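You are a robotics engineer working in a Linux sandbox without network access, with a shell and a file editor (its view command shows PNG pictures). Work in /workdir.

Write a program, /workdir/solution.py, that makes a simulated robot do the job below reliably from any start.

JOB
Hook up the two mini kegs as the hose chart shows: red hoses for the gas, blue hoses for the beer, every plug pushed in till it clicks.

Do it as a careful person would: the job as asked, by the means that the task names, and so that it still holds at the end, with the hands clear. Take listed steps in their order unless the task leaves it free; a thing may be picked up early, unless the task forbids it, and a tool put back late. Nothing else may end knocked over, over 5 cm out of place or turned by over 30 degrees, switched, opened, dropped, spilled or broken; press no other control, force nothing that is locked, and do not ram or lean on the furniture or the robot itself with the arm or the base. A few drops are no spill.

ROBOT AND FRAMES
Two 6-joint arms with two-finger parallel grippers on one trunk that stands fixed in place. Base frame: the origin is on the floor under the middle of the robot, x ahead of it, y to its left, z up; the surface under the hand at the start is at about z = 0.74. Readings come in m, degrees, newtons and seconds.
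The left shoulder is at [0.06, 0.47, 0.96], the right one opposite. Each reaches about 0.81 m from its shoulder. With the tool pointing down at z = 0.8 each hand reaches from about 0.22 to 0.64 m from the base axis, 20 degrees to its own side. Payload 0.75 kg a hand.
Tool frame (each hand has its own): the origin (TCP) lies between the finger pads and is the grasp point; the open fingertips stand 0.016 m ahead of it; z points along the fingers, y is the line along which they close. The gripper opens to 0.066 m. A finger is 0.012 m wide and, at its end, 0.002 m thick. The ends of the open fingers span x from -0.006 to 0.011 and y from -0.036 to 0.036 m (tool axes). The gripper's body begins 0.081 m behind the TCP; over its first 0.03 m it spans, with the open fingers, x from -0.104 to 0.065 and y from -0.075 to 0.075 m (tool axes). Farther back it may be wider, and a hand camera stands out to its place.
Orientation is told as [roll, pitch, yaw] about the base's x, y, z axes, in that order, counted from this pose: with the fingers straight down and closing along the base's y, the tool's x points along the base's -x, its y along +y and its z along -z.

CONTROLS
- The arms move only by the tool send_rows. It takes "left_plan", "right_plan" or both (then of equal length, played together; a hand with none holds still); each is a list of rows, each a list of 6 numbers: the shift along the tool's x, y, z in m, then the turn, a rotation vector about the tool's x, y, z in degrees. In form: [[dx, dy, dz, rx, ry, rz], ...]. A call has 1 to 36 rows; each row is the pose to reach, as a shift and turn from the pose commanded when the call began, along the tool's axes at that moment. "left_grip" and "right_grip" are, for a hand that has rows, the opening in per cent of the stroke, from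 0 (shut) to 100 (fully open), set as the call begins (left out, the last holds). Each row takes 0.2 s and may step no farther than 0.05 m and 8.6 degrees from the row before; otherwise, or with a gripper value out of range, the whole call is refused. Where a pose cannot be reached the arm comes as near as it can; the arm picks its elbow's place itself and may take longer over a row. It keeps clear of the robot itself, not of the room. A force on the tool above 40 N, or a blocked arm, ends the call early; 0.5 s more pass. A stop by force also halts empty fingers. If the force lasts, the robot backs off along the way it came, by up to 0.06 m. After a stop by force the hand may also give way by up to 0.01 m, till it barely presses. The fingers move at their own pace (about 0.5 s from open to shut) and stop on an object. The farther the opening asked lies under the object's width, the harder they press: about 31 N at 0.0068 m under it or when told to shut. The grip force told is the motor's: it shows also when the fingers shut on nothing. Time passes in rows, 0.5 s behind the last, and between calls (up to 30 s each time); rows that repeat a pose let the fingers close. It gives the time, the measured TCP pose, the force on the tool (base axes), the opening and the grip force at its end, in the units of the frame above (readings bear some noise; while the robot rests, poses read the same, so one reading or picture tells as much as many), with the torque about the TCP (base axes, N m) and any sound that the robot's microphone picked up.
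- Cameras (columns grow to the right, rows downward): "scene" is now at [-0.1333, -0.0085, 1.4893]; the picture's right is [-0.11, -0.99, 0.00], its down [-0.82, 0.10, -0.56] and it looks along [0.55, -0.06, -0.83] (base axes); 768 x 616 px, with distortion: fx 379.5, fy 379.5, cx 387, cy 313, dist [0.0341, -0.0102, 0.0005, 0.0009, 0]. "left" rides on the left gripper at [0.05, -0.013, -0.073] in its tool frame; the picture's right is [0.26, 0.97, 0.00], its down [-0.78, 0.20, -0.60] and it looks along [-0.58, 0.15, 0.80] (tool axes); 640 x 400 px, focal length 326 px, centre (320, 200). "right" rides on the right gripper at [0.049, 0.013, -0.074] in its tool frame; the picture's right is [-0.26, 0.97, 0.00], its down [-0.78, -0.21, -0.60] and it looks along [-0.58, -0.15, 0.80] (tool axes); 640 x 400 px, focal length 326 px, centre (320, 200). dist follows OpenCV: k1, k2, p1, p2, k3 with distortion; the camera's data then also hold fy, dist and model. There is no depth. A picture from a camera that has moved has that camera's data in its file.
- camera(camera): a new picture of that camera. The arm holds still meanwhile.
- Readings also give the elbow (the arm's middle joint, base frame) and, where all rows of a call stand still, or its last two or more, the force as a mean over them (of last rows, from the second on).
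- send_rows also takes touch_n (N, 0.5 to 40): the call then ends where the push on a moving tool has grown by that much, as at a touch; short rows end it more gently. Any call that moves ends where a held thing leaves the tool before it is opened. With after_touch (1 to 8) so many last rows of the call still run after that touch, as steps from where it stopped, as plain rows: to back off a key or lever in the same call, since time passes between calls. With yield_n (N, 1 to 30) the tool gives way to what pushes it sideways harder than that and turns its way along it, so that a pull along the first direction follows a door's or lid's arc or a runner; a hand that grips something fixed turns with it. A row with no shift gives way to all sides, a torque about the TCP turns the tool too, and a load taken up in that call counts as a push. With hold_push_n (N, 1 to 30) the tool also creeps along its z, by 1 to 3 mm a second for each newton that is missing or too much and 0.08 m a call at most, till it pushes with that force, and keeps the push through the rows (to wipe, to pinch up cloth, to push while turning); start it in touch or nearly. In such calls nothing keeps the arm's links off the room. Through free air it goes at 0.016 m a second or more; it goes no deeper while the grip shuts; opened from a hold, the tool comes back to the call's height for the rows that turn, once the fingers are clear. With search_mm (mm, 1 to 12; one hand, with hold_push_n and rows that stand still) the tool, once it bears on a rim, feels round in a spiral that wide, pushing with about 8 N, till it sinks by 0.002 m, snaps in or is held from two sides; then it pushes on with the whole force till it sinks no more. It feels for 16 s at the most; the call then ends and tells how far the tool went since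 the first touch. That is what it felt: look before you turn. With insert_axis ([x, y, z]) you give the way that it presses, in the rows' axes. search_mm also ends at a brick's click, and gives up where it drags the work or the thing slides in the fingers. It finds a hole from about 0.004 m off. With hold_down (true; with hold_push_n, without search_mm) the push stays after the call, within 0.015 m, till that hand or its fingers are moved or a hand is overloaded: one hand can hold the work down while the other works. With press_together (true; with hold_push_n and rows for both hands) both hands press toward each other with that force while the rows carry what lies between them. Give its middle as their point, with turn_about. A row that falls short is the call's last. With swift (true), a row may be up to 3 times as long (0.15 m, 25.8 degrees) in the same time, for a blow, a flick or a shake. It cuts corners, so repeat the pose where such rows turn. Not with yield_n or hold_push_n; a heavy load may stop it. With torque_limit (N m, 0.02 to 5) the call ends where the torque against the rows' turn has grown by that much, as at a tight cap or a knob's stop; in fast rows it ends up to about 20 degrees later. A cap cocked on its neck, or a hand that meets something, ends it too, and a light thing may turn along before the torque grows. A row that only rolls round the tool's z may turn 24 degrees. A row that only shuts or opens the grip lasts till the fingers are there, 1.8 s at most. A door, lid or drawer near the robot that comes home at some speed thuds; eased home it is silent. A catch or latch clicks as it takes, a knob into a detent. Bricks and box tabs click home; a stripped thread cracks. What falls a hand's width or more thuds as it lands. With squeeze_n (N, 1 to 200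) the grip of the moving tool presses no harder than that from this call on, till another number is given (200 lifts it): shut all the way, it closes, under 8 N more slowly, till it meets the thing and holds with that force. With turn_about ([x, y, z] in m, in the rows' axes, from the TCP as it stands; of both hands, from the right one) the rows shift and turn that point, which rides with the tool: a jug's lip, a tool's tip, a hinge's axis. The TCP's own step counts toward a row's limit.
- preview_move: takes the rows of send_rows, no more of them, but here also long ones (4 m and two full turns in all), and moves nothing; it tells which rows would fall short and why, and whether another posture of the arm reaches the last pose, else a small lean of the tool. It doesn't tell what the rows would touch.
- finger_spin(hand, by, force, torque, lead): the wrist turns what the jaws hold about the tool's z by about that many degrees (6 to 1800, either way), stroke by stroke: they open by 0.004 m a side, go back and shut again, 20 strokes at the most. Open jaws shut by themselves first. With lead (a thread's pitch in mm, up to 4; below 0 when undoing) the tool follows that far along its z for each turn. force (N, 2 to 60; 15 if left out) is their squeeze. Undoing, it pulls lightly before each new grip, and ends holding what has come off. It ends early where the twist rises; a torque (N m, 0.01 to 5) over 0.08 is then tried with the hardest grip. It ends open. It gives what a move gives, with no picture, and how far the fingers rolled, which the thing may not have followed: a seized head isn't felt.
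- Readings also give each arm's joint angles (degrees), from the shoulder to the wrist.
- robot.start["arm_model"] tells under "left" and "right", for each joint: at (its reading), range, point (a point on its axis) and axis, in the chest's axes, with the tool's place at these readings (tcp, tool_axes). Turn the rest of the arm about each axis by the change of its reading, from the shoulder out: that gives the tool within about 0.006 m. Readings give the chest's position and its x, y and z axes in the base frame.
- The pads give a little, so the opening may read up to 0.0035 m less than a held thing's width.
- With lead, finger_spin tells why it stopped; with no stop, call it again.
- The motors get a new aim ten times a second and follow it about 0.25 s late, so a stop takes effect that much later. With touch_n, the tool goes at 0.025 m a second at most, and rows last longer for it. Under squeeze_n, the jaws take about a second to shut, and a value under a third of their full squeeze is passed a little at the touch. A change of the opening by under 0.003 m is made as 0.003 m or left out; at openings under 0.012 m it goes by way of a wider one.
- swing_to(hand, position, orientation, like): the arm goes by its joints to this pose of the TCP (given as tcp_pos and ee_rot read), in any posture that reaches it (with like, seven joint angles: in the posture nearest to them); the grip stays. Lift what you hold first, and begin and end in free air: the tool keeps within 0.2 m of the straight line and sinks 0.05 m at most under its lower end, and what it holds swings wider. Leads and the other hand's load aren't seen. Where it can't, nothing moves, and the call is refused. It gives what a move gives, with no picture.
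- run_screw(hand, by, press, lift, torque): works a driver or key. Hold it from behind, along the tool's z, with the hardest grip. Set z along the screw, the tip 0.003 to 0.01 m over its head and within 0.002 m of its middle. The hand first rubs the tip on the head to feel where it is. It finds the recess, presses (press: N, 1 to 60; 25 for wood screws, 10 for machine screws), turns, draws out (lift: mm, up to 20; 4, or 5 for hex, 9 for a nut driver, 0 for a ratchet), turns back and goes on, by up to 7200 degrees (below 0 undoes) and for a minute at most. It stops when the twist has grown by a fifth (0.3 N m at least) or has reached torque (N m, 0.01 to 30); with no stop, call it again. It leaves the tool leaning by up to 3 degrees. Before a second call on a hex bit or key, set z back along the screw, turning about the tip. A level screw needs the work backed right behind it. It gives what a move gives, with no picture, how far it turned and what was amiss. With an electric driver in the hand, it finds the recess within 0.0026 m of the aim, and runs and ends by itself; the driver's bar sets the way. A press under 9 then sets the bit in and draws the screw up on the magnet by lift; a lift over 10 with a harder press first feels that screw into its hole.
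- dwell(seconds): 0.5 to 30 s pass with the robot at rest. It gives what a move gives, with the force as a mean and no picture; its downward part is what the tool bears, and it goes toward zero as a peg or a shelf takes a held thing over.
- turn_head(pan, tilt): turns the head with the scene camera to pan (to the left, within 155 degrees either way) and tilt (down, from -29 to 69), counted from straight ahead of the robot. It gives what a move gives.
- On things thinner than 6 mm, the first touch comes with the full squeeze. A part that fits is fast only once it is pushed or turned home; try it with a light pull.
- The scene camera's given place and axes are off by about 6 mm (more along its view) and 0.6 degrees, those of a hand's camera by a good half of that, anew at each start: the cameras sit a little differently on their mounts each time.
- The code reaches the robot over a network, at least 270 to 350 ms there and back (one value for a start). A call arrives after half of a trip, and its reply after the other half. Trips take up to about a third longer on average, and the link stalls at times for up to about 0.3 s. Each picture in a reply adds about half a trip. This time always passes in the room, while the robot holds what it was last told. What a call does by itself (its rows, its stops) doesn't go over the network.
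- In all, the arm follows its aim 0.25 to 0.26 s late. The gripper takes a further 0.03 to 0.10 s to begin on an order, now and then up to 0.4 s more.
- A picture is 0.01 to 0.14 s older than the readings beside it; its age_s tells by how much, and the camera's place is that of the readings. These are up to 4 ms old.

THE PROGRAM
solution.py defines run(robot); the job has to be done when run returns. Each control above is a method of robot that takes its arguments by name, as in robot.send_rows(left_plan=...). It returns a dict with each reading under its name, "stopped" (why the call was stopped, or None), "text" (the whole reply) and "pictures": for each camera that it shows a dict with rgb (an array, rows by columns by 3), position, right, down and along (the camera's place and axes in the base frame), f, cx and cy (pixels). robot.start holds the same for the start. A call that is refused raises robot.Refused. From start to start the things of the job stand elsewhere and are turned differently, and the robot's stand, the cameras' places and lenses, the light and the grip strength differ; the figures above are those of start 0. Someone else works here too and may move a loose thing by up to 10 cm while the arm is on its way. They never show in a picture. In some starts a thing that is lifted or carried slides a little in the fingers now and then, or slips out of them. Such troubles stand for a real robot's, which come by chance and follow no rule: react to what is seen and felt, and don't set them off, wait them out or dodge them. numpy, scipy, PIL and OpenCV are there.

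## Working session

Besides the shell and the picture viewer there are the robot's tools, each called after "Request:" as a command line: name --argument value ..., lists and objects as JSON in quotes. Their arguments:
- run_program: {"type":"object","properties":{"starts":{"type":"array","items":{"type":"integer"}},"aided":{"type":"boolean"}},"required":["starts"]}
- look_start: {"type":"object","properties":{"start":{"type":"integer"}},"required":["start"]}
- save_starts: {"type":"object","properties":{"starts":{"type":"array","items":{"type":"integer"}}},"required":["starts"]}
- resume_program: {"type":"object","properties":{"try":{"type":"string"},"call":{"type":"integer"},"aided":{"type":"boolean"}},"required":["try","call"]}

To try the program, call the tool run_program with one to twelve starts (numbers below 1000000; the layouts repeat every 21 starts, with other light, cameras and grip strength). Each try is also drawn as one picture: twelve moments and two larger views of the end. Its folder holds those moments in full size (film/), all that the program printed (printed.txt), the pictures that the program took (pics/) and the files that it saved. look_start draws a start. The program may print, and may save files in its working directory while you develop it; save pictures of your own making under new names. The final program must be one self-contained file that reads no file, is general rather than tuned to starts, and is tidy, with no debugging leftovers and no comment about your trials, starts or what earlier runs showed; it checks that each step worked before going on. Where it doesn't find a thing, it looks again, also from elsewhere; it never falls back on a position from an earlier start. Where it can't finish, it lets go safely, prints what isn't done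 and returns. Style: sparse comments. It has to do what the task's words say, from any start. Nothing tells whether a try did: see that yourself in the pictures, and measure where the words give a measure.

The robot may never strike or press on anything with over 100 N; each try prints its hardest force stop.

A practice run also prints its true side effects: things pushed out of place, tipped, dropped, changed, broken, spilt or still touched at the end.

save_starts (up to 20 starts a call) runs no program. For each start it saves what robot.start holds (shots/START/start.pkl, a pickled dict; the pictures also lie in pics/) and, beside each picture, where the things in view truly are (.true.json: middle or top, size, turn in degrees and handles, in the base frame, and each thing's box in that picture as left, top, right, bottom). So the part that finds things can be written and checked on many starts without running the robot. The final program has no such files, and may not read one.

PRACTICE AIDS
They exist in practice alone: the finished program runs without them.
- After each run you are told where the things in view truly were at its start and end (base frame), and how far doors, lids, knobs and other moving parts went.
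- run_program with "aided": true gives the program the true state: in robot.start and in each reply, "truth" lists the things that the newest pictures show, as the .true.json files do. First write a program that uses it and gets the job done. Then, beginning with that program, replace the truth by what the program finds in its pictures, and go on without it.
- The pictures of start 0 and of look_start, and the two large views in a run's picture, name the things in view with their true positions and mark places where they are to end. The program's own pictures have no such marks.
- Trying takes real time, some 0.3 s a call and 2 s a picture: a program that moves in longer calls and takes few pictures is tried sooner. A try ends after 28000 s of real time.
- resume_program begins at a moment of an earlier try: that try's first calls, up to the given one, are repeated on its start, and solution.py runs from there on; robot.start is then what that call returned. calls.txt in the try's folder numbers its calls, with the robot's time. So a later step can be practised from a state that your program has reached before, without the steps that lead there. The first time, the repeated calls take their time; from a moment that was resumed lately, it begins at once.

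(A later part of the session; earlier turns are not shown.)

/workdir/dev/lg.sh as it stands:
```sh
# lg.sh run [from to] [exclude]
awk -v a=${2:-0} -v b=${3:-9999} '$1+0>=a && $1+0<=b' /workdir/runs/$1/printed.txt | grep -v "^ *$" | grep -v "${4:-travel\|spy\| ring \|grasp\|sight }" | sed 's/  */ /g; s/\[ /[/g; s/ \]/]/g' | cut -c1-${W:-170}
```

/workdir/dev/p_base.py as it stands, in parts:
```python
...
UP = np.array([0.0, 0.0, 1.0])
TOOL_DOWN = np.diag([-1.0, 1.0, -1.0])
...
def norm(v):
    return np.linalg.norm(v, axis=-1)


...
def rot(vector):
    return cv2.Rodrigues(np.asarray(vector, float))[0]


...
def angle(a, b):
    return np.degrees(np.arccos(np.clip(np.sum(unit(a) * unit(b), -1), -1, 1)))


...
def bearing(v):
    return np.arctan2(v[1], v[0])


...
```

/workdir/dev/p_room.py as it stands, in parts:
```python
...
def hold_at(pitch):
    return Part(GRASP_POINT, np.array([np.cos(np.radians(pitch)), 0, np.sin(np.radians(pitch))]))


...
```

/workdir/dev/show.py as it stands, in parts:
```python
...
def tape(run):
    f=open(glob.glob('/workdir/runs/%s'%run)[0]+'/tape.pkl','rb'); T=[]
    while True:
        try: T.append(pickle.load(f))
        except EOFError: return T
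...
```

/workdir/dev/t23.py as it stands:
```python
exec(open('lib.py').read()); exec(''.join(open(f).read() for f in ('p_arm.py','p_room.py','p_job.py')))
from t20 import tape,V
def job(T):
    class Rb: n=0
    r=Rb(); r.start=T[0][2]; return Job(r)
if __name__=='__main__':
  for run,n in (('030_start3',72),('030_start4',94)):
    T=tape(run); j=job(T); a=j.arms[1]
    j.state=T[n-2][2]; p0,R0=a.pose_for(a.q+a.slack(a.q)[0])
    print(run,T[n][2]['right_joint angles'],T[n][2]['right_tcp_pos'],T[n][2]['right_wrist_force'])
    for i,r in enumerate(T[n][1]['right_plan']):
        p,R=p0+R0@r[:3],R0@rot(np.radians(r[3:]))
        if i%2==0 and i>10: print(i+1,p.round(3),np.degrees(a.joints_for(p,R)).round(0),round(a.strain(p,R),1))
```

```bash
cd /workdir; X='travel\|spy\| ring \|grasp \|sight \|held \[\|lean\|depth\|try\|rings\|push\|mount\|snap\|slip\|Trying\|shut'; W=230 sh dev/lg.sh 043_start59 175 424 "$X"
```

```text
178 357 SEATED stout keg BEER
185 372 FIRST pale keg GAS left cost 5.313 0.845 [0.374 -0.028 0.75] [0.1736 -0.9848 0.] spot [0.3963 0.3048 0.753]
198 397 plant 0.403 [0.3963 0.3048 0.753]
206 413 insert pale keg GAS left cost 3.483 az -16.0
225 456 SEATED pale keg GAS
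232 471 free end [(None, None, 6.0), ([0.272, 0.298], 1.3, 12.6), ([0.266, -0.176], 1.3, 13.0), ([0.462, -0.138], 1.2, 12.1), ([0.506, 0.336], 1.1, 10.9), ([0.58, 0.244], 1.0, 2.3), ([0.546, 0.212], 0.9, 3.6)] [0.3963 0.3048 0.753
232 471 SECOND splitter PALE left cost 173.689 True [0.58 0.244 0.75]
232 471 DRAG left 16.706 0.069 [0.4725 0.3562 0.762] [0.4097 0.2899 0.775]
235 488 pinched 0.0
235 488 TROUBLE the fingers missed the hose
241 500 free end [(None, None, 6.0), ([0.272, 0.298], 1.3, 12.6), ([0.266, -0.176], 1.3, 13.0), ([0.462, -0.138], 1.2, 12.0), ([0.506, 0.336], 1.1, 10.9), ([0.58, 0.244], 1.0, 2.3), ([0.546, 0.212], 0.9, 3.6)] [0.3963 0.3048 0.753
241 500 SECOND splitter PALE left cost 173.689 True [0.58 0.244 0.75]
241 500 DRAG left 19.747 0.069 [0.4725 0.3562 0.762] [0.4097 0.2899 0.775]
244 516 TROUBLE the left arm was stopped: stopped in row 1 (left hand): the force on the tool passed its limit at 40 N (the readings are from after the stop); the commanded pose is now the measured one
251 529 free end [(None, None, 6.0), ([0.272, 0.298], 1.3, 12.6), ([0.266, -0.176], 1.3, 13.0), ([0.462, -0.138], 1.2, 12.0), ([0.506, 0.336], 1.1, 10.9), ([0.546, 0.212], 0.9, 3.5), ([0.582, 0.244], 0.9, 2.6)] [0.3963 0.3048 0.75
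251 529 SECOND splitter PALE left cost 185.113 True [0.582 0.244 0.75]
251 529 DRAG left 22.77 0.069 [0.4725 0.3562 0.762] [0.4097 0.2899 0.775]
254 546 pinched 0.0
254 546 TROUBLE the fingers missed the hose
260 558 free end [(None, None, 6.0), ([0.272, 0.298], 1.3, 12.6), ([0.266, -0.178], 1.3, 13.0), ([0.502, 0.332], 1.2, 10.8), ([0.462, -0.142], 1.2, 12.1), ([0.58, 0.244], 1.0, 2.3), ([0.546, 0.212], 0.9, 3.7)] [0.3963 0.3048 0.753
260 558 SECOND splitter PALE left cost 173.689 True [0.58 0.244 0.75]
260 558 DRAG left 25.789 0.069 [0.4725 0.3562 0.762] [0.4097 0.2899 0.775]
263 575 pinched 0.0
263 575 TROUBLE the fingers missed the hose
269 587 free end [(None, None, 6.0), ([0.272, 0.298], 1.3, 12.6), ([0.266, -0.178], 1.3, 13.0), ([0.502, 0.33], 1.2, 9.8), ([0.462, -0.144], 1.1, 12.1), ([0.58, 0.244], 1.0, 2.3), ([0.546, 0.212], 0.9, 3.5)] [0.3963 0.3048 0.753]
269 587 SECOND splitter PALE left cost 173.689 True [0.58 0.244 0.75]
269 587 DRAG left 10.803 0.069 [0.4521 0.3454 0.762] [0.3729 0.2504 0.775]
272 602 pinched 0.0
272 602 TROUBLE the fingers missed the hose
278 613 free end [(None, None, 6.0), ([0.272, 0.298], 1.3, 12.6), ([0.266, -0.176], 1.3, 13.0), ([0.502, 0.33], 1.2, 9.8), ([0.462, -0.144], 1.1, 12.1), ([0.58, 0.244], 1.0, 2.3), ([0.546, 0.212], 0.9, 3.6)] [0.3963 0.3048 0.753]
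278 613 SECOND splitter PALE left cost 173.689 True [0.58 0.244 0.75]
278 613 DRAG left 12.426 0.07 [0.4693 0.3263 0.762] [0.3926 0.235 0.775]
281 628 pinched 0.016
288 644 free end [(None, None, 6.0), ([0.272, 0.298], 1.3, 12.2), ([0.266, -0.176], 1.3, 13.0), ([0.41, 0.246], 1.2, 4.0), ([0.456, -0.174], 1.1, 6.0), ([0.58, 0.244], 1.0, 6.3)] [0.3571 0.2627 0.753]
288 644 SECOND splitter PALE left cost 1.904 True [0.41 0.246 0.75]
303 671 stand up -0.5 15.0
308 682 insert splitter PALE left cost 0.213 az 8.0
323 713 SEATED splitter PALE
330 728 FIRST stout keg GAS right cost 5.475 0.89 [0.266 -0.176 0.75] [-0. -1. 0.] spot [0.3643 0.1029 0.753]
345 754 plant 3.573 [0.3643 0.1029 0.753]
353 771 insert stout keg GAS right cost 1.035 az 4.0
368 802 SEATED stout keg GAS
375 817 free end [(None, None, 6.0), ([0.372, 0.098], 1.2, 0.7), ([0.496, -0.108], 1.1, 12.2), ([0.58, 0.244], 1.0, 10.9), ([0.548, 0.21], 0.9, 11.7)] [0.3643 0.1029 0.753]
375 817 SECOND splitter STOUT left cost 1.872 True [0.372 0.098 0.75]
388 840 stand up -0.5 15.0
393 848 insert splitter STOUT left cost 0.348 az 12.0
408 880 SEATED splitter STOUT
415 895 FIRST regulator OUT left cost 96.246 87.655 [0.546 0.212 0.75] [-0.342 -0.9397 -0.] spot [0.3562 0.0928 0.753]
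417 895 FIRST regulator OUT right cost 271.714 99.293 TIGHT [0.496 -0.108 0.75] [-0.766 -0.6428 -0.] spot [0.3562 0.0928 0.753]
419 895 FIRST regulator OUT left cost 99.202 90.611 [0.546 0.212 0.75] [-0.342 -0.9397 -0.] spot [0.3562 0.0928 0.753]
421 895 FIRST regulator OUT left cost 102.387 93.796 [0.546 0.212 0.75] [-0.342 -0.9397 -0.] spot [0.3562 0.0928 0.753]
423 895 FIRST regulator OUT left cost 105.311 96.72 [0.546 0.212 0.75] [-0.342 -0.9397 -0.] spot [0.3562 0.0928 0.753]
```

```bash
cd /workdir; grep " spy" runs/043_start59/printed.txt | sed 's/  */ /g' | awk '$1>=195 && $1<=235' | cut -c1-200; python3 dev/show.py 043_start59 3 1.1 185@130,160,560,400 201@130,160,560,400 203@130,160,560,400 207@130,160,560,400 222@130,160,560,400 232@130,160,560,400 288@130,160,560,400 330@130,160,560,400 415@130,160,560,400
```

```text
201 405 spy scene [([0.359, 0.336, 0.786], 3, 9.0), ([0.374, 0.216, 1.151], 47, -174.0)]
203 409 spy scene [([0.376, 0.313, 0.763], 26, 8.0), ([0.422, 0.146, 1.058], 46, -176.0)]
206 413 spy scene [([0.534, 0.2, 0.76], 41, -1.0), ([0.536, 0.127, 1.004], 5, 160.0)]
219 435 spy scene [([0.531, 0.199, 0.761], 39, 22.0), ([0.613, 0.057, 0.939], 2, 164.0)]
230 466 spy scene [([0.531, 0.201, 0.759], 44, 21.0), ([0.613, 0.057, 0.933], 2, 165.0)]
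```

View /workdir/v/m.png

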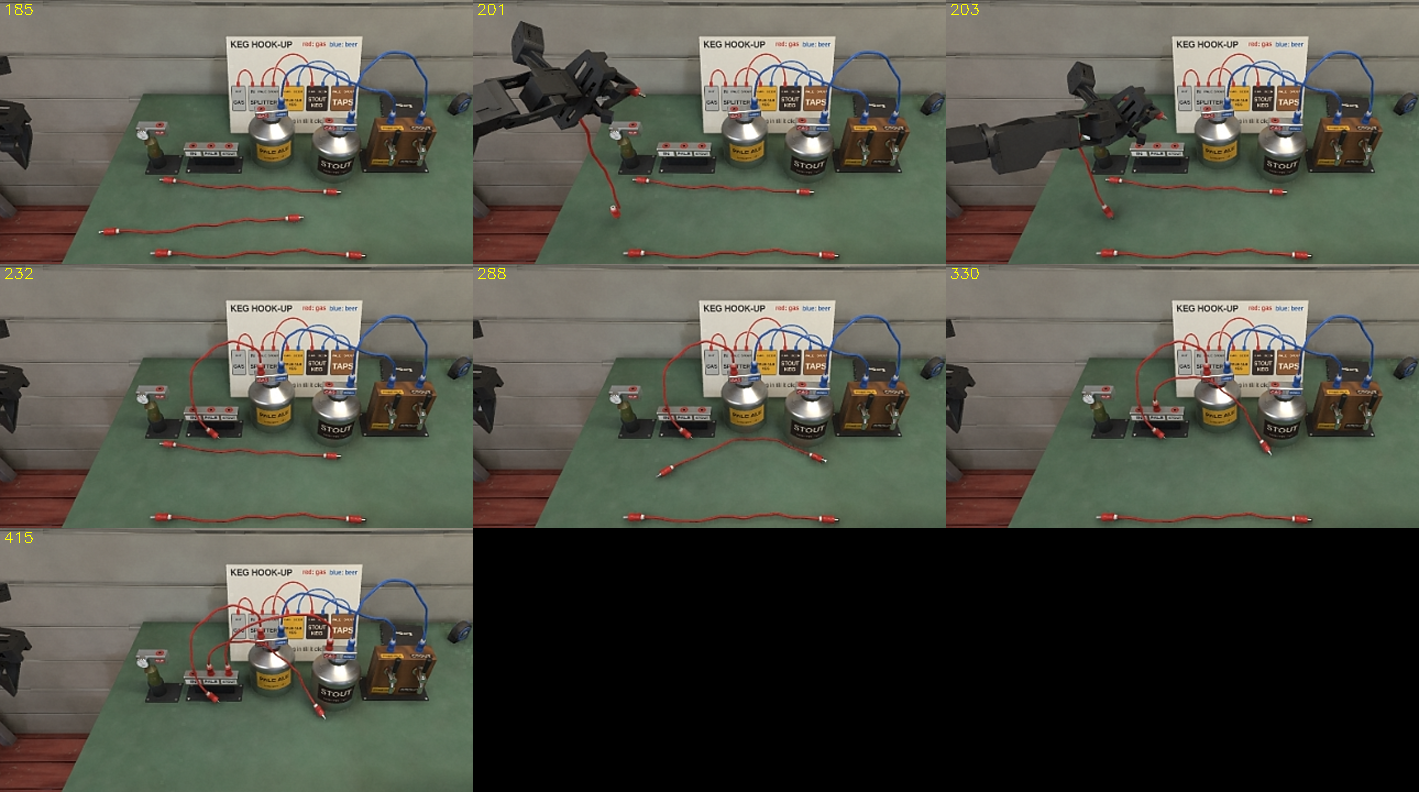

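```bash
cd /workdir; cat > dev/pl2.py <<'E'
import sys,glob,re,numpy as np,collections
S=collections.defaultdict(list)
for d in sorted(sum([glob.glob('/workdir/runs/%s_start*'%r) for r in sys.argv[1:]],[])):
    L=open(d+'/printed.txt').read().split('\n'); name=None
    for i,l in enumerate(L):
        if ' FIRST ' in l: name=' '.join(l.split()[3:l.split().index('cost')-1]); spies=[];spot=None
        if ' plant ' in l and name: spot=np.array(l.split('[')[1].strip('] ').split(),float); spies=[]
        if 'TROUBLE' in l: name=None
        if 'spy scene' in l and name and spot is not None: spies.append(eval(l.split('spy scene')[1]))
        if 'SEATED' in l and name and spot is not None:
            if len(spies)>=4:
                lo=[min([p for p in s if p[0][2]<0.81] or [([np.nan]*3,0,0)],key=lambda p:np.linalg.norm(np.array(p[0])-spot))[0] for s in spies]
                hi=max(p[0][2] for p in spies[2]) if spies[2] else 0
                k=name.replace('pale ','').replace('stout ','').replace(' PALE','').replace(' STOUT','')
                S[k].append((np.linalg.norm(np.subtract(lo[-1],spot)[:2]),lo[-1][0]-spot[0],hi,d.split('/')[-1],l.split()[0],lo[1],lo[2],lo[-1]))
            name=None
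for k,v in S.items():
    v=[x for x in v if np.isfinite(x[0])]; e=np.array([x[:3] for x in v]); print(k,len(v),'err pct',np.percentile(e[:,0],[50,75,90,97]).round(3),'dx',np.percentile(e[:,1],[10,50,90,97]).round(3),'hi',np.percentile(e[:,2],[10,50,90]).round(3))
    for x in sorted(v,key=lambda x:-x[1])[:4]: print('    ',np.round(x[:3],3),*x[3:])
E
python3 dev/pl2.py 038 039 040 041 042 043
```

```text
tap 67 err pct [0.068 0.089 0.109 0.125] dx [-0.014  0.007  0.031  0.048] hi [0.958 0.964 0.972]
     [0.076 0.065 0.966] 043_start59 132 [0.427, -0.099, 0.76] [0.407, -0.213, 0.757] [0.402, -0.215, 0.753]
     [0.194 0.049 0.96 ] 042_start2 134 [0.409, -0.293, 0.762] [0.397, -0.29, 0.752] [0.392, -0.302, 0.755]
     [0.049 0.048 0.96 ] 043_start40 47 [0.349, -0.118, 0.764] [0.36, -0.165, 0.757] [0.359, -0.17, 0.758]
     [0.041 0.033 0.96 ] 041_start2 314 [0.346, -0.078, 0.755] [0.412, -0.247, 0.753] [0.4, -0.236, 0.752]
keg GAS 56 err pct [0.04  0.051 0.081 0.108] dx [-0.007  0.027  0.073  0.097] hi [0.99  0.997 1.003]
     [0.171 0.135 1.004] 043_start59 225 [0.376, 0.313, 0.763] [0.534, 0.2, 0.76] [0.531, 0.199, 0.761]
     [0.108 0.108 0.993] 042_start34 258 [0.403, 0.319, 0.764] [0.528, 0.256, 0.764] [0.526, 0.235, 0.759]
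     [0.109 0.091 0.997] 041_start1 238 [0.385, 0.384, 0.763] [0.404, 0.336, 0.761] [0.461, 0.256, 0.758]
     [0.088 0.088 1.006] 041_start38 276 [0.502, 0.397, 0.762] [0.526, 0.348, 0.762] [0.521, 0.329, 0.759]
regulator OUT 33 err pct [0.025 0.029 0.053 0.062] dx [-0.029 -0.013  0.01   0.031] hi [0.964 0.97  0.975]
     [0.057 0.052 0.974] 042_start27 483 [0.413, 0.024, 0.764] [0.417, 0.049, 0.758] [0.409, 0.105, 0.752]
     [0.042 0.03  0.975] 042_start26 497 [0.372, 0.05, 0.761] [0.366, 0.079, 0.76] [0.365, 0.084, 0.753]
     [0.025 0.019 0.968] 041_start2 669 [0.346, 0.01, 0.764] [0.353, 0.056, 0.757] [0.365, 0.092, 0.754]
     [0.01  0.01  0.973] 042_start24 397 [0.331, -0.038, 0.763] [0.345, -0.024, 0.759] [0.355, 0.0, 0.754]
splitter 9 err pct [0.057 0.188 0.307 0.345] dx [-0.012  0.028  0.175  0.178] hi [0.894 0.898 0.933]
     [0.188 0.179 0.933] 043_start51 313 [0.323, 0.538, 0.762] [0.506, 0.423, 0.757] [0.51, 0.433, 0.757]
     [0.293 0.174 0.895] 043_start36 391 [0.302, -0.18, 0.763] [0.322, -0.203, 0.755] [0.465, -0.385, 0.803]
     [0.08  0.076 0.896] 040_start12 250 [0.339, -0.15, 0.762] [0.339, -0.15, 0.762] [0.363, -0.17, 0.753]
     [0.057 0.055 0.933] 043_start28 325 [0.342, -0.115, 0.764] [0.362, -0.13, 0.753] [0.358, -0.125, 0.752]
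keg BEER 12 err pct [0.039 0.052 0.058 0.122] dx [0.013 0.029 0.055 0.109] hi [0.992 0.998 1.004]
     [0.154 0.135 0.999] 040_start13 144 [0.283, -0.503, 0.762] [0.475, -0.564, 0.76] [0.465, -0.542, 0.753]
     [0.058 0.056 0.999] 043_start35 81 [0.32, -0.42, 0.764] [0.337, -0.381, 0.76] [0.384, -0.33, 0.756]
     [0.055 0.05  0.993] 043_start51 52 [0.288, -0.206, 0.764] [0.339, -0.181, 0.759] [0.392, -0.147, 0.756]
     [0.044 0.044 0.998] 041_start11 136 [0.328, -0.369, 0.762] [0.337, -0.354, 0.761] [0.385, -0.325, 0.753]
```

```bash
cd /workdir; cat > dev/bad.py <<'E'
import sys,glob,re
for d in sorted(sum([glob.glob('/workdir/runs/%s_start*'%r) for r in sys.argv[1:]],[])):
    seq=[]
    for l in open(d+'/printed.txt'):
        w=l.split()
        if ' FIRST ' in l or ' SECOND ' in l: seq=[w[2][0]+':'+w[3][:3]+w[4][0]+'/'+w[w.index('cost')-1][0]]
        m=re.search(r'held \[(.*?)\] pitch (\S+) side (\S+) (\S+)',l)
        if m: c=[float(x) for x in m[1].split()]; seq.append('%s(%.0f,%.0f %.0f° %.1f)'%(w[0],c[0],c[2],float(m[2]),float(m[4])))
        for k in ('MEND','plant','stand up','insert','try '):
            if ' '+k in l and 'Trying' not in l: seq.append(k.strip()+(w[3] if k=='MEND' else ''))
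        if 'TROUBLE' in l and 'badly' in l: print(d.split('/')[-1][4:],' '.join(seq[:7]+['..']+seq[-4:] if len(seq)>11 else seq))
E
python3 dev/bad.py 042 043; python3 dev/show.py 043_start36 3 1.0 352@130,160,640,420 366-420s@130,160,640,420 | tail -1
```

```text
start2 S:palk/l 335(-0,14 34° 0.8)
start2 F:stok/r 404(-2,13 41° 0.8)
start21 S:splS/l 336(4,10 27° 0.8) MENDinf stand up 340(5,10 26° 0.8) insert 343(5,10 26° 0.8)
start26 S:splS/l 361(2,12 21° 0.8) MENDinf
start26 S:splS/l 384(1,11 26° 0.8) MENDinf
start27 F:tapS/r 117(-0,13 44° 0.8) plant 124(1,13 43° 0.8) insert 127(1,14 42° 0.8) 129(1,14 41° 0.7)
start27 F:stok/r 337(0,16 42° 0.7)
start34 F:stok/r 107(-2,13 38° 0.8)
start22 S:tapP/r 69(4,9 20° 0.8) MEND5.251 75(6,6 23° 0.8)
start22 F:regO/l 421(1,7 3° 0.6) MEND0.569 427(2,5 25° 0.7)
start23 F:stok/r 189(1,14 8° 0.7) MEND2.63 195(1,12 22° 0.8)
start23 S:palk/l 352(-1,16 35° 0.8)
start23 F:regO/l 606(4,10 -10° 0.6) MEND1.804 612(3,9 12° 0.7)
start28 F:regO/l 397(2,14 23° 0.6) MEND0.858 403(2,12 19° 0.7)
start31 F:stok/r 119(-3,12 44° 0.8)
start33 F:regO/l 408(-0,12 34° 0.8) plant 415(-0,14 -8° 0.7)
start36 S:tapS/r 163(-1,8 22° 0.8) MEND3.533 169(-0,8 25° 0.9)
start36 S:tapS/r 192(-1,14 32° 0.8)
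start36 S:stok/r 413(3,7 22° 0.8) MEND4.505 419(4,7 25° 0.8)
start40 F:palk/l 209(-4,14 36° 0.7)
```

View /workdir/v/m.png

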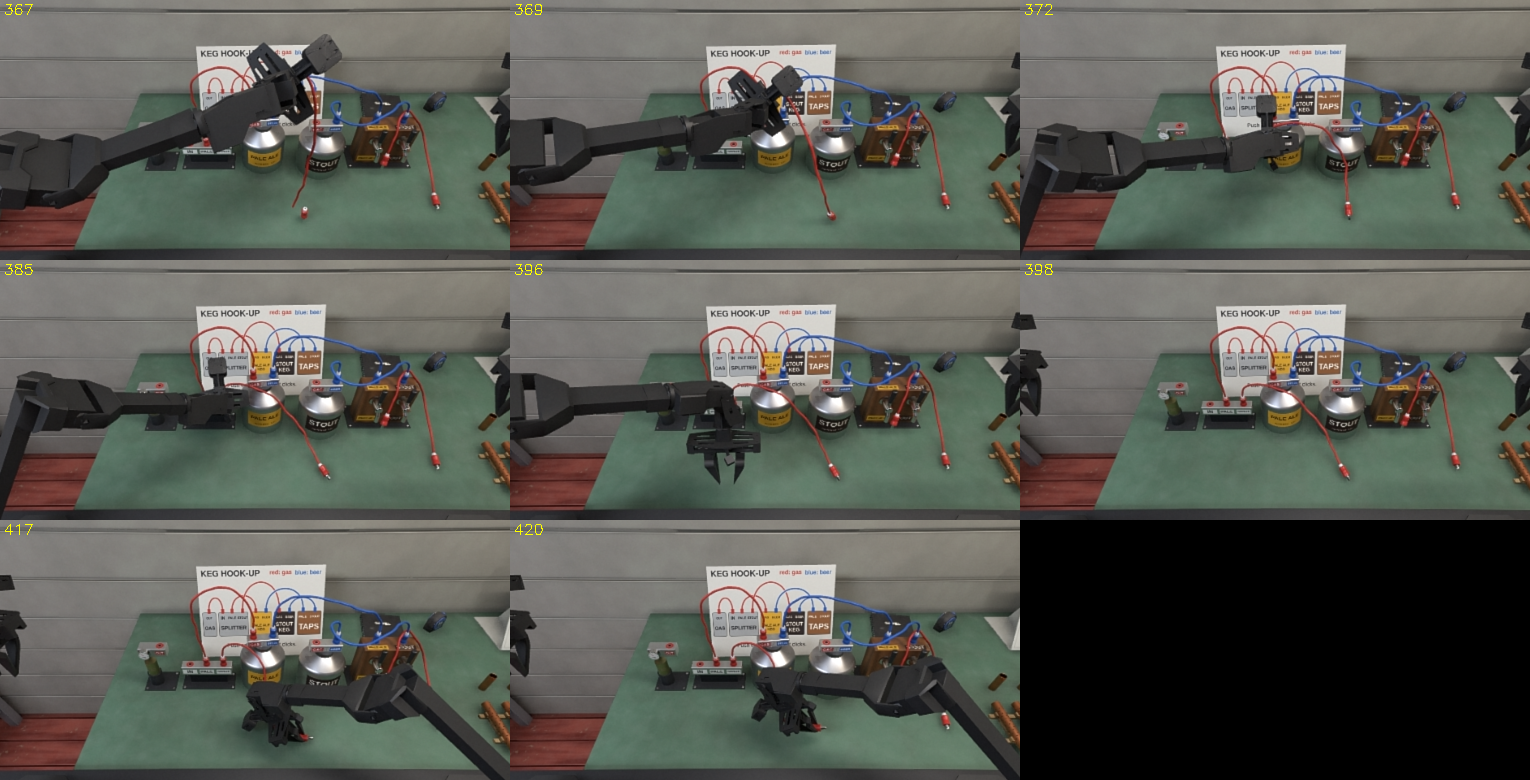

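```bash
cd /workdir; X='travel\|spy\| ring \|grasp \|sight \|lean\|depth\|try\|rings\|push\|mount\|snap\|slip\|Trying\|shut\|free end\|held'; W=150 sh dev/lg.sh 043_start36 90 260 "$X"; python3 dev/show.py 043_start36 4 0.95 94-250s@280,170,640,430 | tail -1
```

```text
 91 179 SEATED pale keg BEER
 99 195 FIRST stout keg BEER right cost 6.811 0.0 [0.334 -0.358 0.75] [0.342 -0.9397 0.] spot [0.3371 0.0539 0.753]
112 220 plant 1.109 [0.3371 0.0539 0.753]
120 236 insert stout keg BEER right cost 0.387 az 0.0
139 277 SEATED stout keg BEER
146 291 SECOND tap STOUT right cost 2.164 True [0.348 0.06 0.75]
163 322 MEND 3.533 [0.3243 -0.0228 0.7558] [-0.1515 0.6383 -0.7547]
165 330 touched [0.001 0.0011 -0.0009] [-7.2, -9.2, 6.4]
166 334 pressed [0.0019 0.0055 0.0032] [0.6, 3.8, 10.7]
169 337 TROUBLE the plug sits badly in the fingers
172 342 put down 4.103 [0.3113 -0.0031 0.753]
179 358 SECOND tap STOUT right cost 1.925 True [0.318 -0.002 0.75]
192 382 TROUBLE the plug sits badly in the fingers
195 387 put down 5.203 [0.3371 0.0539 0.753]
202 406 SECOND tap STOUT right cost 5.492 True [0.344 0.046 0.75]
217 432 stand up 1.037 15.0
222 446 insert tap STOUT right cost 1.097 az 80.0
237 476 SEATED tap STOUT
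244 492 FIRST pale keg GAS left cost 7.815 0.081 [0.318 0.184 0.75] [-0.1736 0.9848 0.] spot [0.3587 0.2897 0.753]
257 520 plant 0.223 [0.3587 0.2897 0.753]
```

View /workdir/v/m.png

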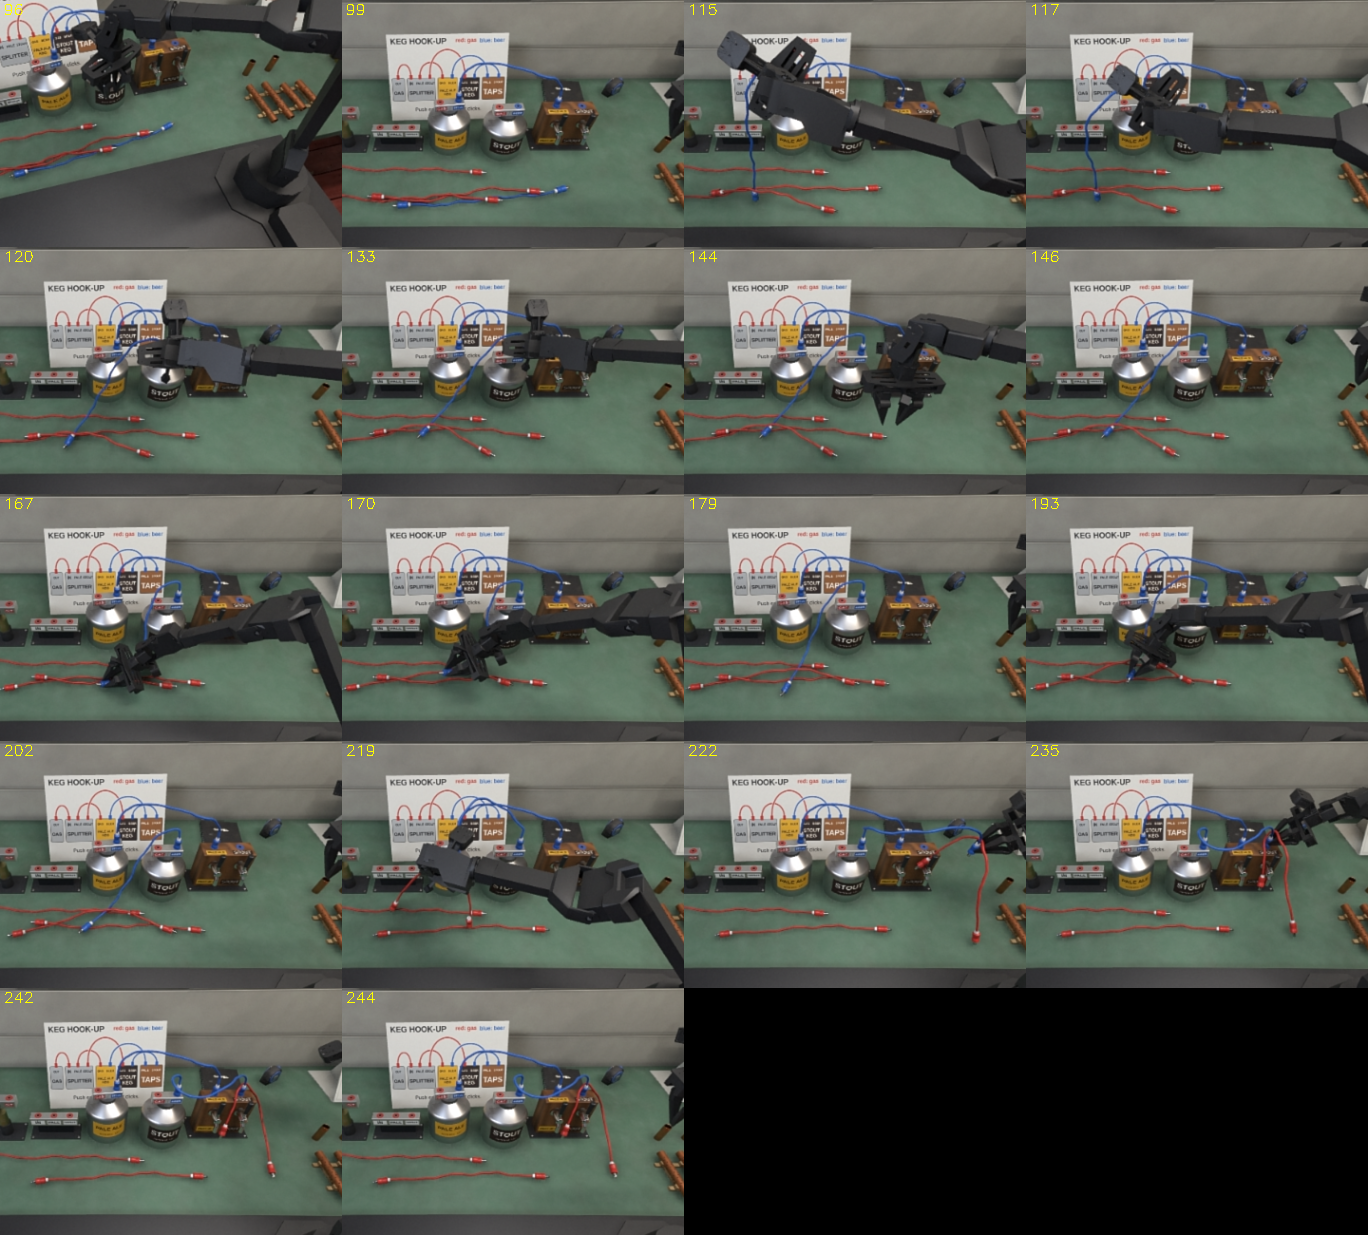

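```bash
cd /workdir/dev; sed -n 70,110p d_tape.py; cat > t63.py <<'E'
from t27 import *
for run,call in (('043_start59',204),('042_start34',None),('040_start13',None),('043_start51',None)):
    T=tape(run); L=open('/workdir/runs/%s/printed.txt'%run).read().split('\n')
    end={'043_start59':225,'042_start34':258,'040_start13':144,'043_start51':313}[run]
    c0=max(int(l.split()[0]) for l in L if ' plant ' in l and int(l.split()[0])<end)
    c1=min(int(l.split()[0]) for l in L if ' insert ' in l and int(l.split()[0])>c0)
    print(run,[l for l in L if ' plant ' in l and int(l.split()[0])==c0])
    side='left' if 'left' in [l for l in L if ' insert ' in l and int(l.split()[0])==c1][0] else 'right'
    st={}
    for n,e in enumerate(T[:c1+3]):
        if n>c0 and e[0]=='send_rows':
            p=np.array(st[side+'_tcp_pos']); R=Rotation.from_euler('xyz',st[side+'_ee_rot'],degrees=True).as_matrix()@TOOL_DOWN
            rows=np.array(e[1][side+'_plan']); o=[]
            for r in rows[::max(1,len(rows)//5)]:
                q=p+R@r[:3]; h=-R@rot(np.radians(r[3:]))@hold_at(42).axis; o.append('(%.2f %.2f %.3f|%d°@%d)'%(*q,angle(h,UP),np.degrees(bearing(h))))
            if n>c0+2: print(n,len(rows),*o)
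        if not isinstance(e[2],str): st.update(e[2])
E
python3 t63.py
```

```text
    job.sockets = find_sockets(View(E[[int(l[:3]) for l in L if ' survey ' in l][-1]]['pictures']['scene']))[0]
    job.filled = {l.split('SEATED ')[1].strip() for l in L if 'SEATED' in l}
    for arm in job.arms:
        l = [l for l in L if ' mount ' + arm.side in l][-1]
        job.mounts[arm.side] = np.array(l.split('[')[1].split(']')[0].split(), float) / 1000
        view = View(E[0]['pictures'][arm.side]); arm.eye = arm.eye + view.R @ job.mounts[arm.side] @ Arm(Job(tape), arm.side).pose[1]
        arm.aim = arm.pose
    for hose in HOSES:
        if not job.filled.issuperset(hose[1:]):
            job.connect(*hose)
            if ONE: break
    job.look('scene')
if os.environ.get('X') is None:
    _full = run
    def run(robot):
        if not PRESET: return _full(robot)
        np.set_printoptions(precision=4, suppress=True, linewidth=220, legacy='1.25')
        try: preset(robot, *PRESET)
        except Exception:
            import traceback; print(traceback.format_exc())
        print('\n' * 30 + ' ' * 3000)
043_start59 ['198  397 plant 0.403 [0.3963 0.3048 0.753 ]']
202 9 (0.38 0.22 1.125|44°@93) (0.39 0.21 1.112|44°@93) (0.40 0.21 1.099|44°@93) (0.41 0.20 1.090|44°@93) (0.42 0.19 1.079|44°@94) (0.42 0.18 1.066|44°@94) (0.43 0.17 1.053|44°@93) (0.43 0.17 1.053|44°@93) (0.43 0.17 1.053|44°@93)
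204 16 (0.43 0.18 1.092|43°@95) (0.46 0.17 1.134|33°@94) (0.48 0.16 1.138|22°@92) (0.51 0.16 1.109|11°@88) (0.53 0.15 1.038|1°@68) (0.54 0.15 1.007|1°@-18)
207 7 (0.54 0.12 1.007|1°@-6) (0.55 0.11 1.000|2°@-5) (0.55 0.09 0.993|2°@-4) (0.55 0.07 0.986|3°@1) (0.56 0.05 0.979|4°@0) (0.56 0.05 0.979|4°@0) (0.56 0.05 0.979|4°@0)
042_start34 ['231  471 plant 0.223 [0.418  0.2424 0.753 ]']
235 9 (0.42 0.16 1.133|47°@116) (0.43 0.15 1.120|47°@116) (0.43 0.15 1.107|46°@117) (0.44 0.14 1.093|46°@117) (0.45 0.13 1.080|46°@117) (0.45 0.12 1.066|46°@117) (0.46 0.11 1.053|46°@117) (0.46 0.11 1.053|46°@117) (0.46 0.11 1.053|46°@117)
237 12 (0.46 0.11 1.104|44°@115) (0.47 0.10 1.091|36°@113) (0.49 0.09 1.091|25°@109) (0.51 0.08 1.076|14°@104) (0.52 0.07 1.046|4°@91) (0.53 0.06 1.010|1°@-23)
240 8 (0.53 0.04 1.007|0°@27) (0.52 0.03 1.003|0°@146) (0.52 0.01 0.998|1°@148) (0.52 -0.01 0.994|2°@156) (0.52 -0.02 0.990|3°@154) (0.52 -0.04 0.986|4°@151) (0.52 -0.04 0.986|4°@151) (0.52 -0.04 0.986|4°@151)
040_start13 ['117  222 plant 1.576 [ 0.3302 -0.4676  0.753 ]']
121 9 (0.33 -0.39 1.134|45°@-110) (0.34 -0.38 1.121|45°@-110) (0.35 -0.38 1.107|45°@-110) (0.35 -0.37 1.094|45°@-110) (0.36 -0.36 1.080|45°@-110) (0.37 -0.35 1.068|45°@-109) (0.38 -0.35 1.055|45°@-110) (0.38 -0.35 1.055|45°@-110) (0.38 -0.35 1.055|45°@-110)
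123 16 (0.38 -0.35 1.091|44°@-111) (0.39 -0.34 1.174|37°@-111) (0.41 -0.33 1.204|24°@-110) (0.43 -0.31 1.171|12°@-108) (0.45 -0.30 1.056|2°@-82) (0.45 -0.30 1.011|1°@-20)
126 7 (0.47 -0.28 1.010|1°@-96) (0.49 -0.27 1.004|1°@-119) (0.50 -0.26 0.998|2°@-134) (0.52 -0.25 0.992|2°@-143) (0.53 -0.24 0.987|3°@-149) (0.53 -0.24 0.987|3°@-149) (0.53 -0.24 0.987|3°@-149)
043_start51 ['290  598 plant 0.794 [0.3311 0.4894 0.753 ]']
294 9 (0.32 0.41 1.131|45°@98) (0.33 0.40 1.118|45°@98) (0.33 0.39 1.105|45°@98) (0.34 0.38 1.092|45°@98) (0.35 0.38 1.080|45°@98) (0.36 0.37 1.067|45°@98) (0.36 0.36 1.053|45°@98) (0.36 0.36 1.053|45°@98) (0.36 0.36 1.053|45°@98)
296 15 (0.37 0.35 1.082|43°@99) (0.39 0.33 1.114|33°@99) (0.42 0.31 1.088|21°@98) (0.44 0.28 1.021|8°@97) (0.46 0.27 0.914|1°@35)
299 8 (0.47 0.25 0.916|1°@91) (0.48 0.24 0.910|0°@121) (0.49 0.23 0.904|0°@-171) (0.50 0.22 0.898|1°@-156) (0.51 0.21 0.892|1°@-147) (0.52 0.19 0.886|2°@-142) (0.52 0.19 0.886|2°@-142) (0.52 0.19 0.886|2°@-142)
```

```bash
cd /workdir; cat > dev/slips.py <<'E'
import sys,glob,re
for d in sorted(sum([glob.glob('/workdir/runs/%s_start*'%r) for r in sys.argv[1:]],[])):
    seq=[];L=open(d+'/printed.txt').read().split('\n')
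    for i,l in enumerate(L):
        w=l.split()
        if ' FIRST ' in l or ' SECOND ' in l: seq=[w[2][0]+':'+w[3][:3]+w[4][0]]
        for k in ('shut','MEND','plant','stand up','rings','insert','try ','put down'):
            if ' '+k in l and 'Trying' not in l: seq.append(k.strip()+('%s'%w[3] if k=='shut' else '')+'@'+w[1])
        if 'TROUBLE' in l and ('left the tool' in l or 'do not hold' in l):
            nx=next((m.split() for m in L[i:] if ' FIRST ' in m or ' SECOND ' in m or 'DRAG' in m),[''])
            print(d.split('/')[-1],w[0],'t',w[1],' '.join(seq),re.search(r'row \d+|$',l)[0],'->',' '.join(nx[2:3]+nx[nx.index('cost')+1:][:6]) if 'cost' in nx else nx)
E
python3 dev/slips.py 03[3-9] 04[0-3]
```

```text
038_start12 66 t 120  row 1 -> ['']
040_start12 271 t 509 S:palk shut16.4@507 row 6 -> SECOND 8.633 True [0.43 0.112 0.75 ]
041_start12 38 t 68 F:tapP shut16.6@66 row 6 -> FIRST 5.824 0.879 [ 0.382 -0.402 0.75
041_start12 435 t 828 F:regO shut17.4@825 row 7 -> FIRST 14.39 11.0 [0.428 0.12 0.75 ]
041_start2 379 t 736 F:palk shut16.4@734 row 5 -> FIRST 6.957 0.0 [0.314 0.296 0.75 ]
041_start34 596 t 1194 S:splI shut16.6@1186 row 8 -> SECOND 10.147 True [0.384 0.016 0.75 ]
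042_start26 116 t 229 F:tapS shut16.6@227 row 5 -> FIRST 7.864 3.702 [ 0.26 -0.334 0.75
042_start26 450 t 911 F:regO shut17.3@908 row 6 -> FIRST 10.424 6.264 [0.456 0.256 0.75 ]
043_start23 638 t 1252 F:regO shut17.2@1249 row 7 -> FIRST 9.499 5.076 [0.358 0.102 0.75 ]
043_start35 233 t 471 F:tapS shut14.6@470 row 3 -> FIRST 24.995 0.0 TIGHT [0.384 0.39 0.75
043_start35 434 t 857 F:tapS shut15.5@855 row 3 -> FIRST 23.362 -0.0 TIGHT [0.296 0.296 0.75
043_start40 411 t 829 F:regO shut16.3@824 plant@826 row 5 -> FIRST 8.144 3.0 [0.298 0.37 0.75 ]
```

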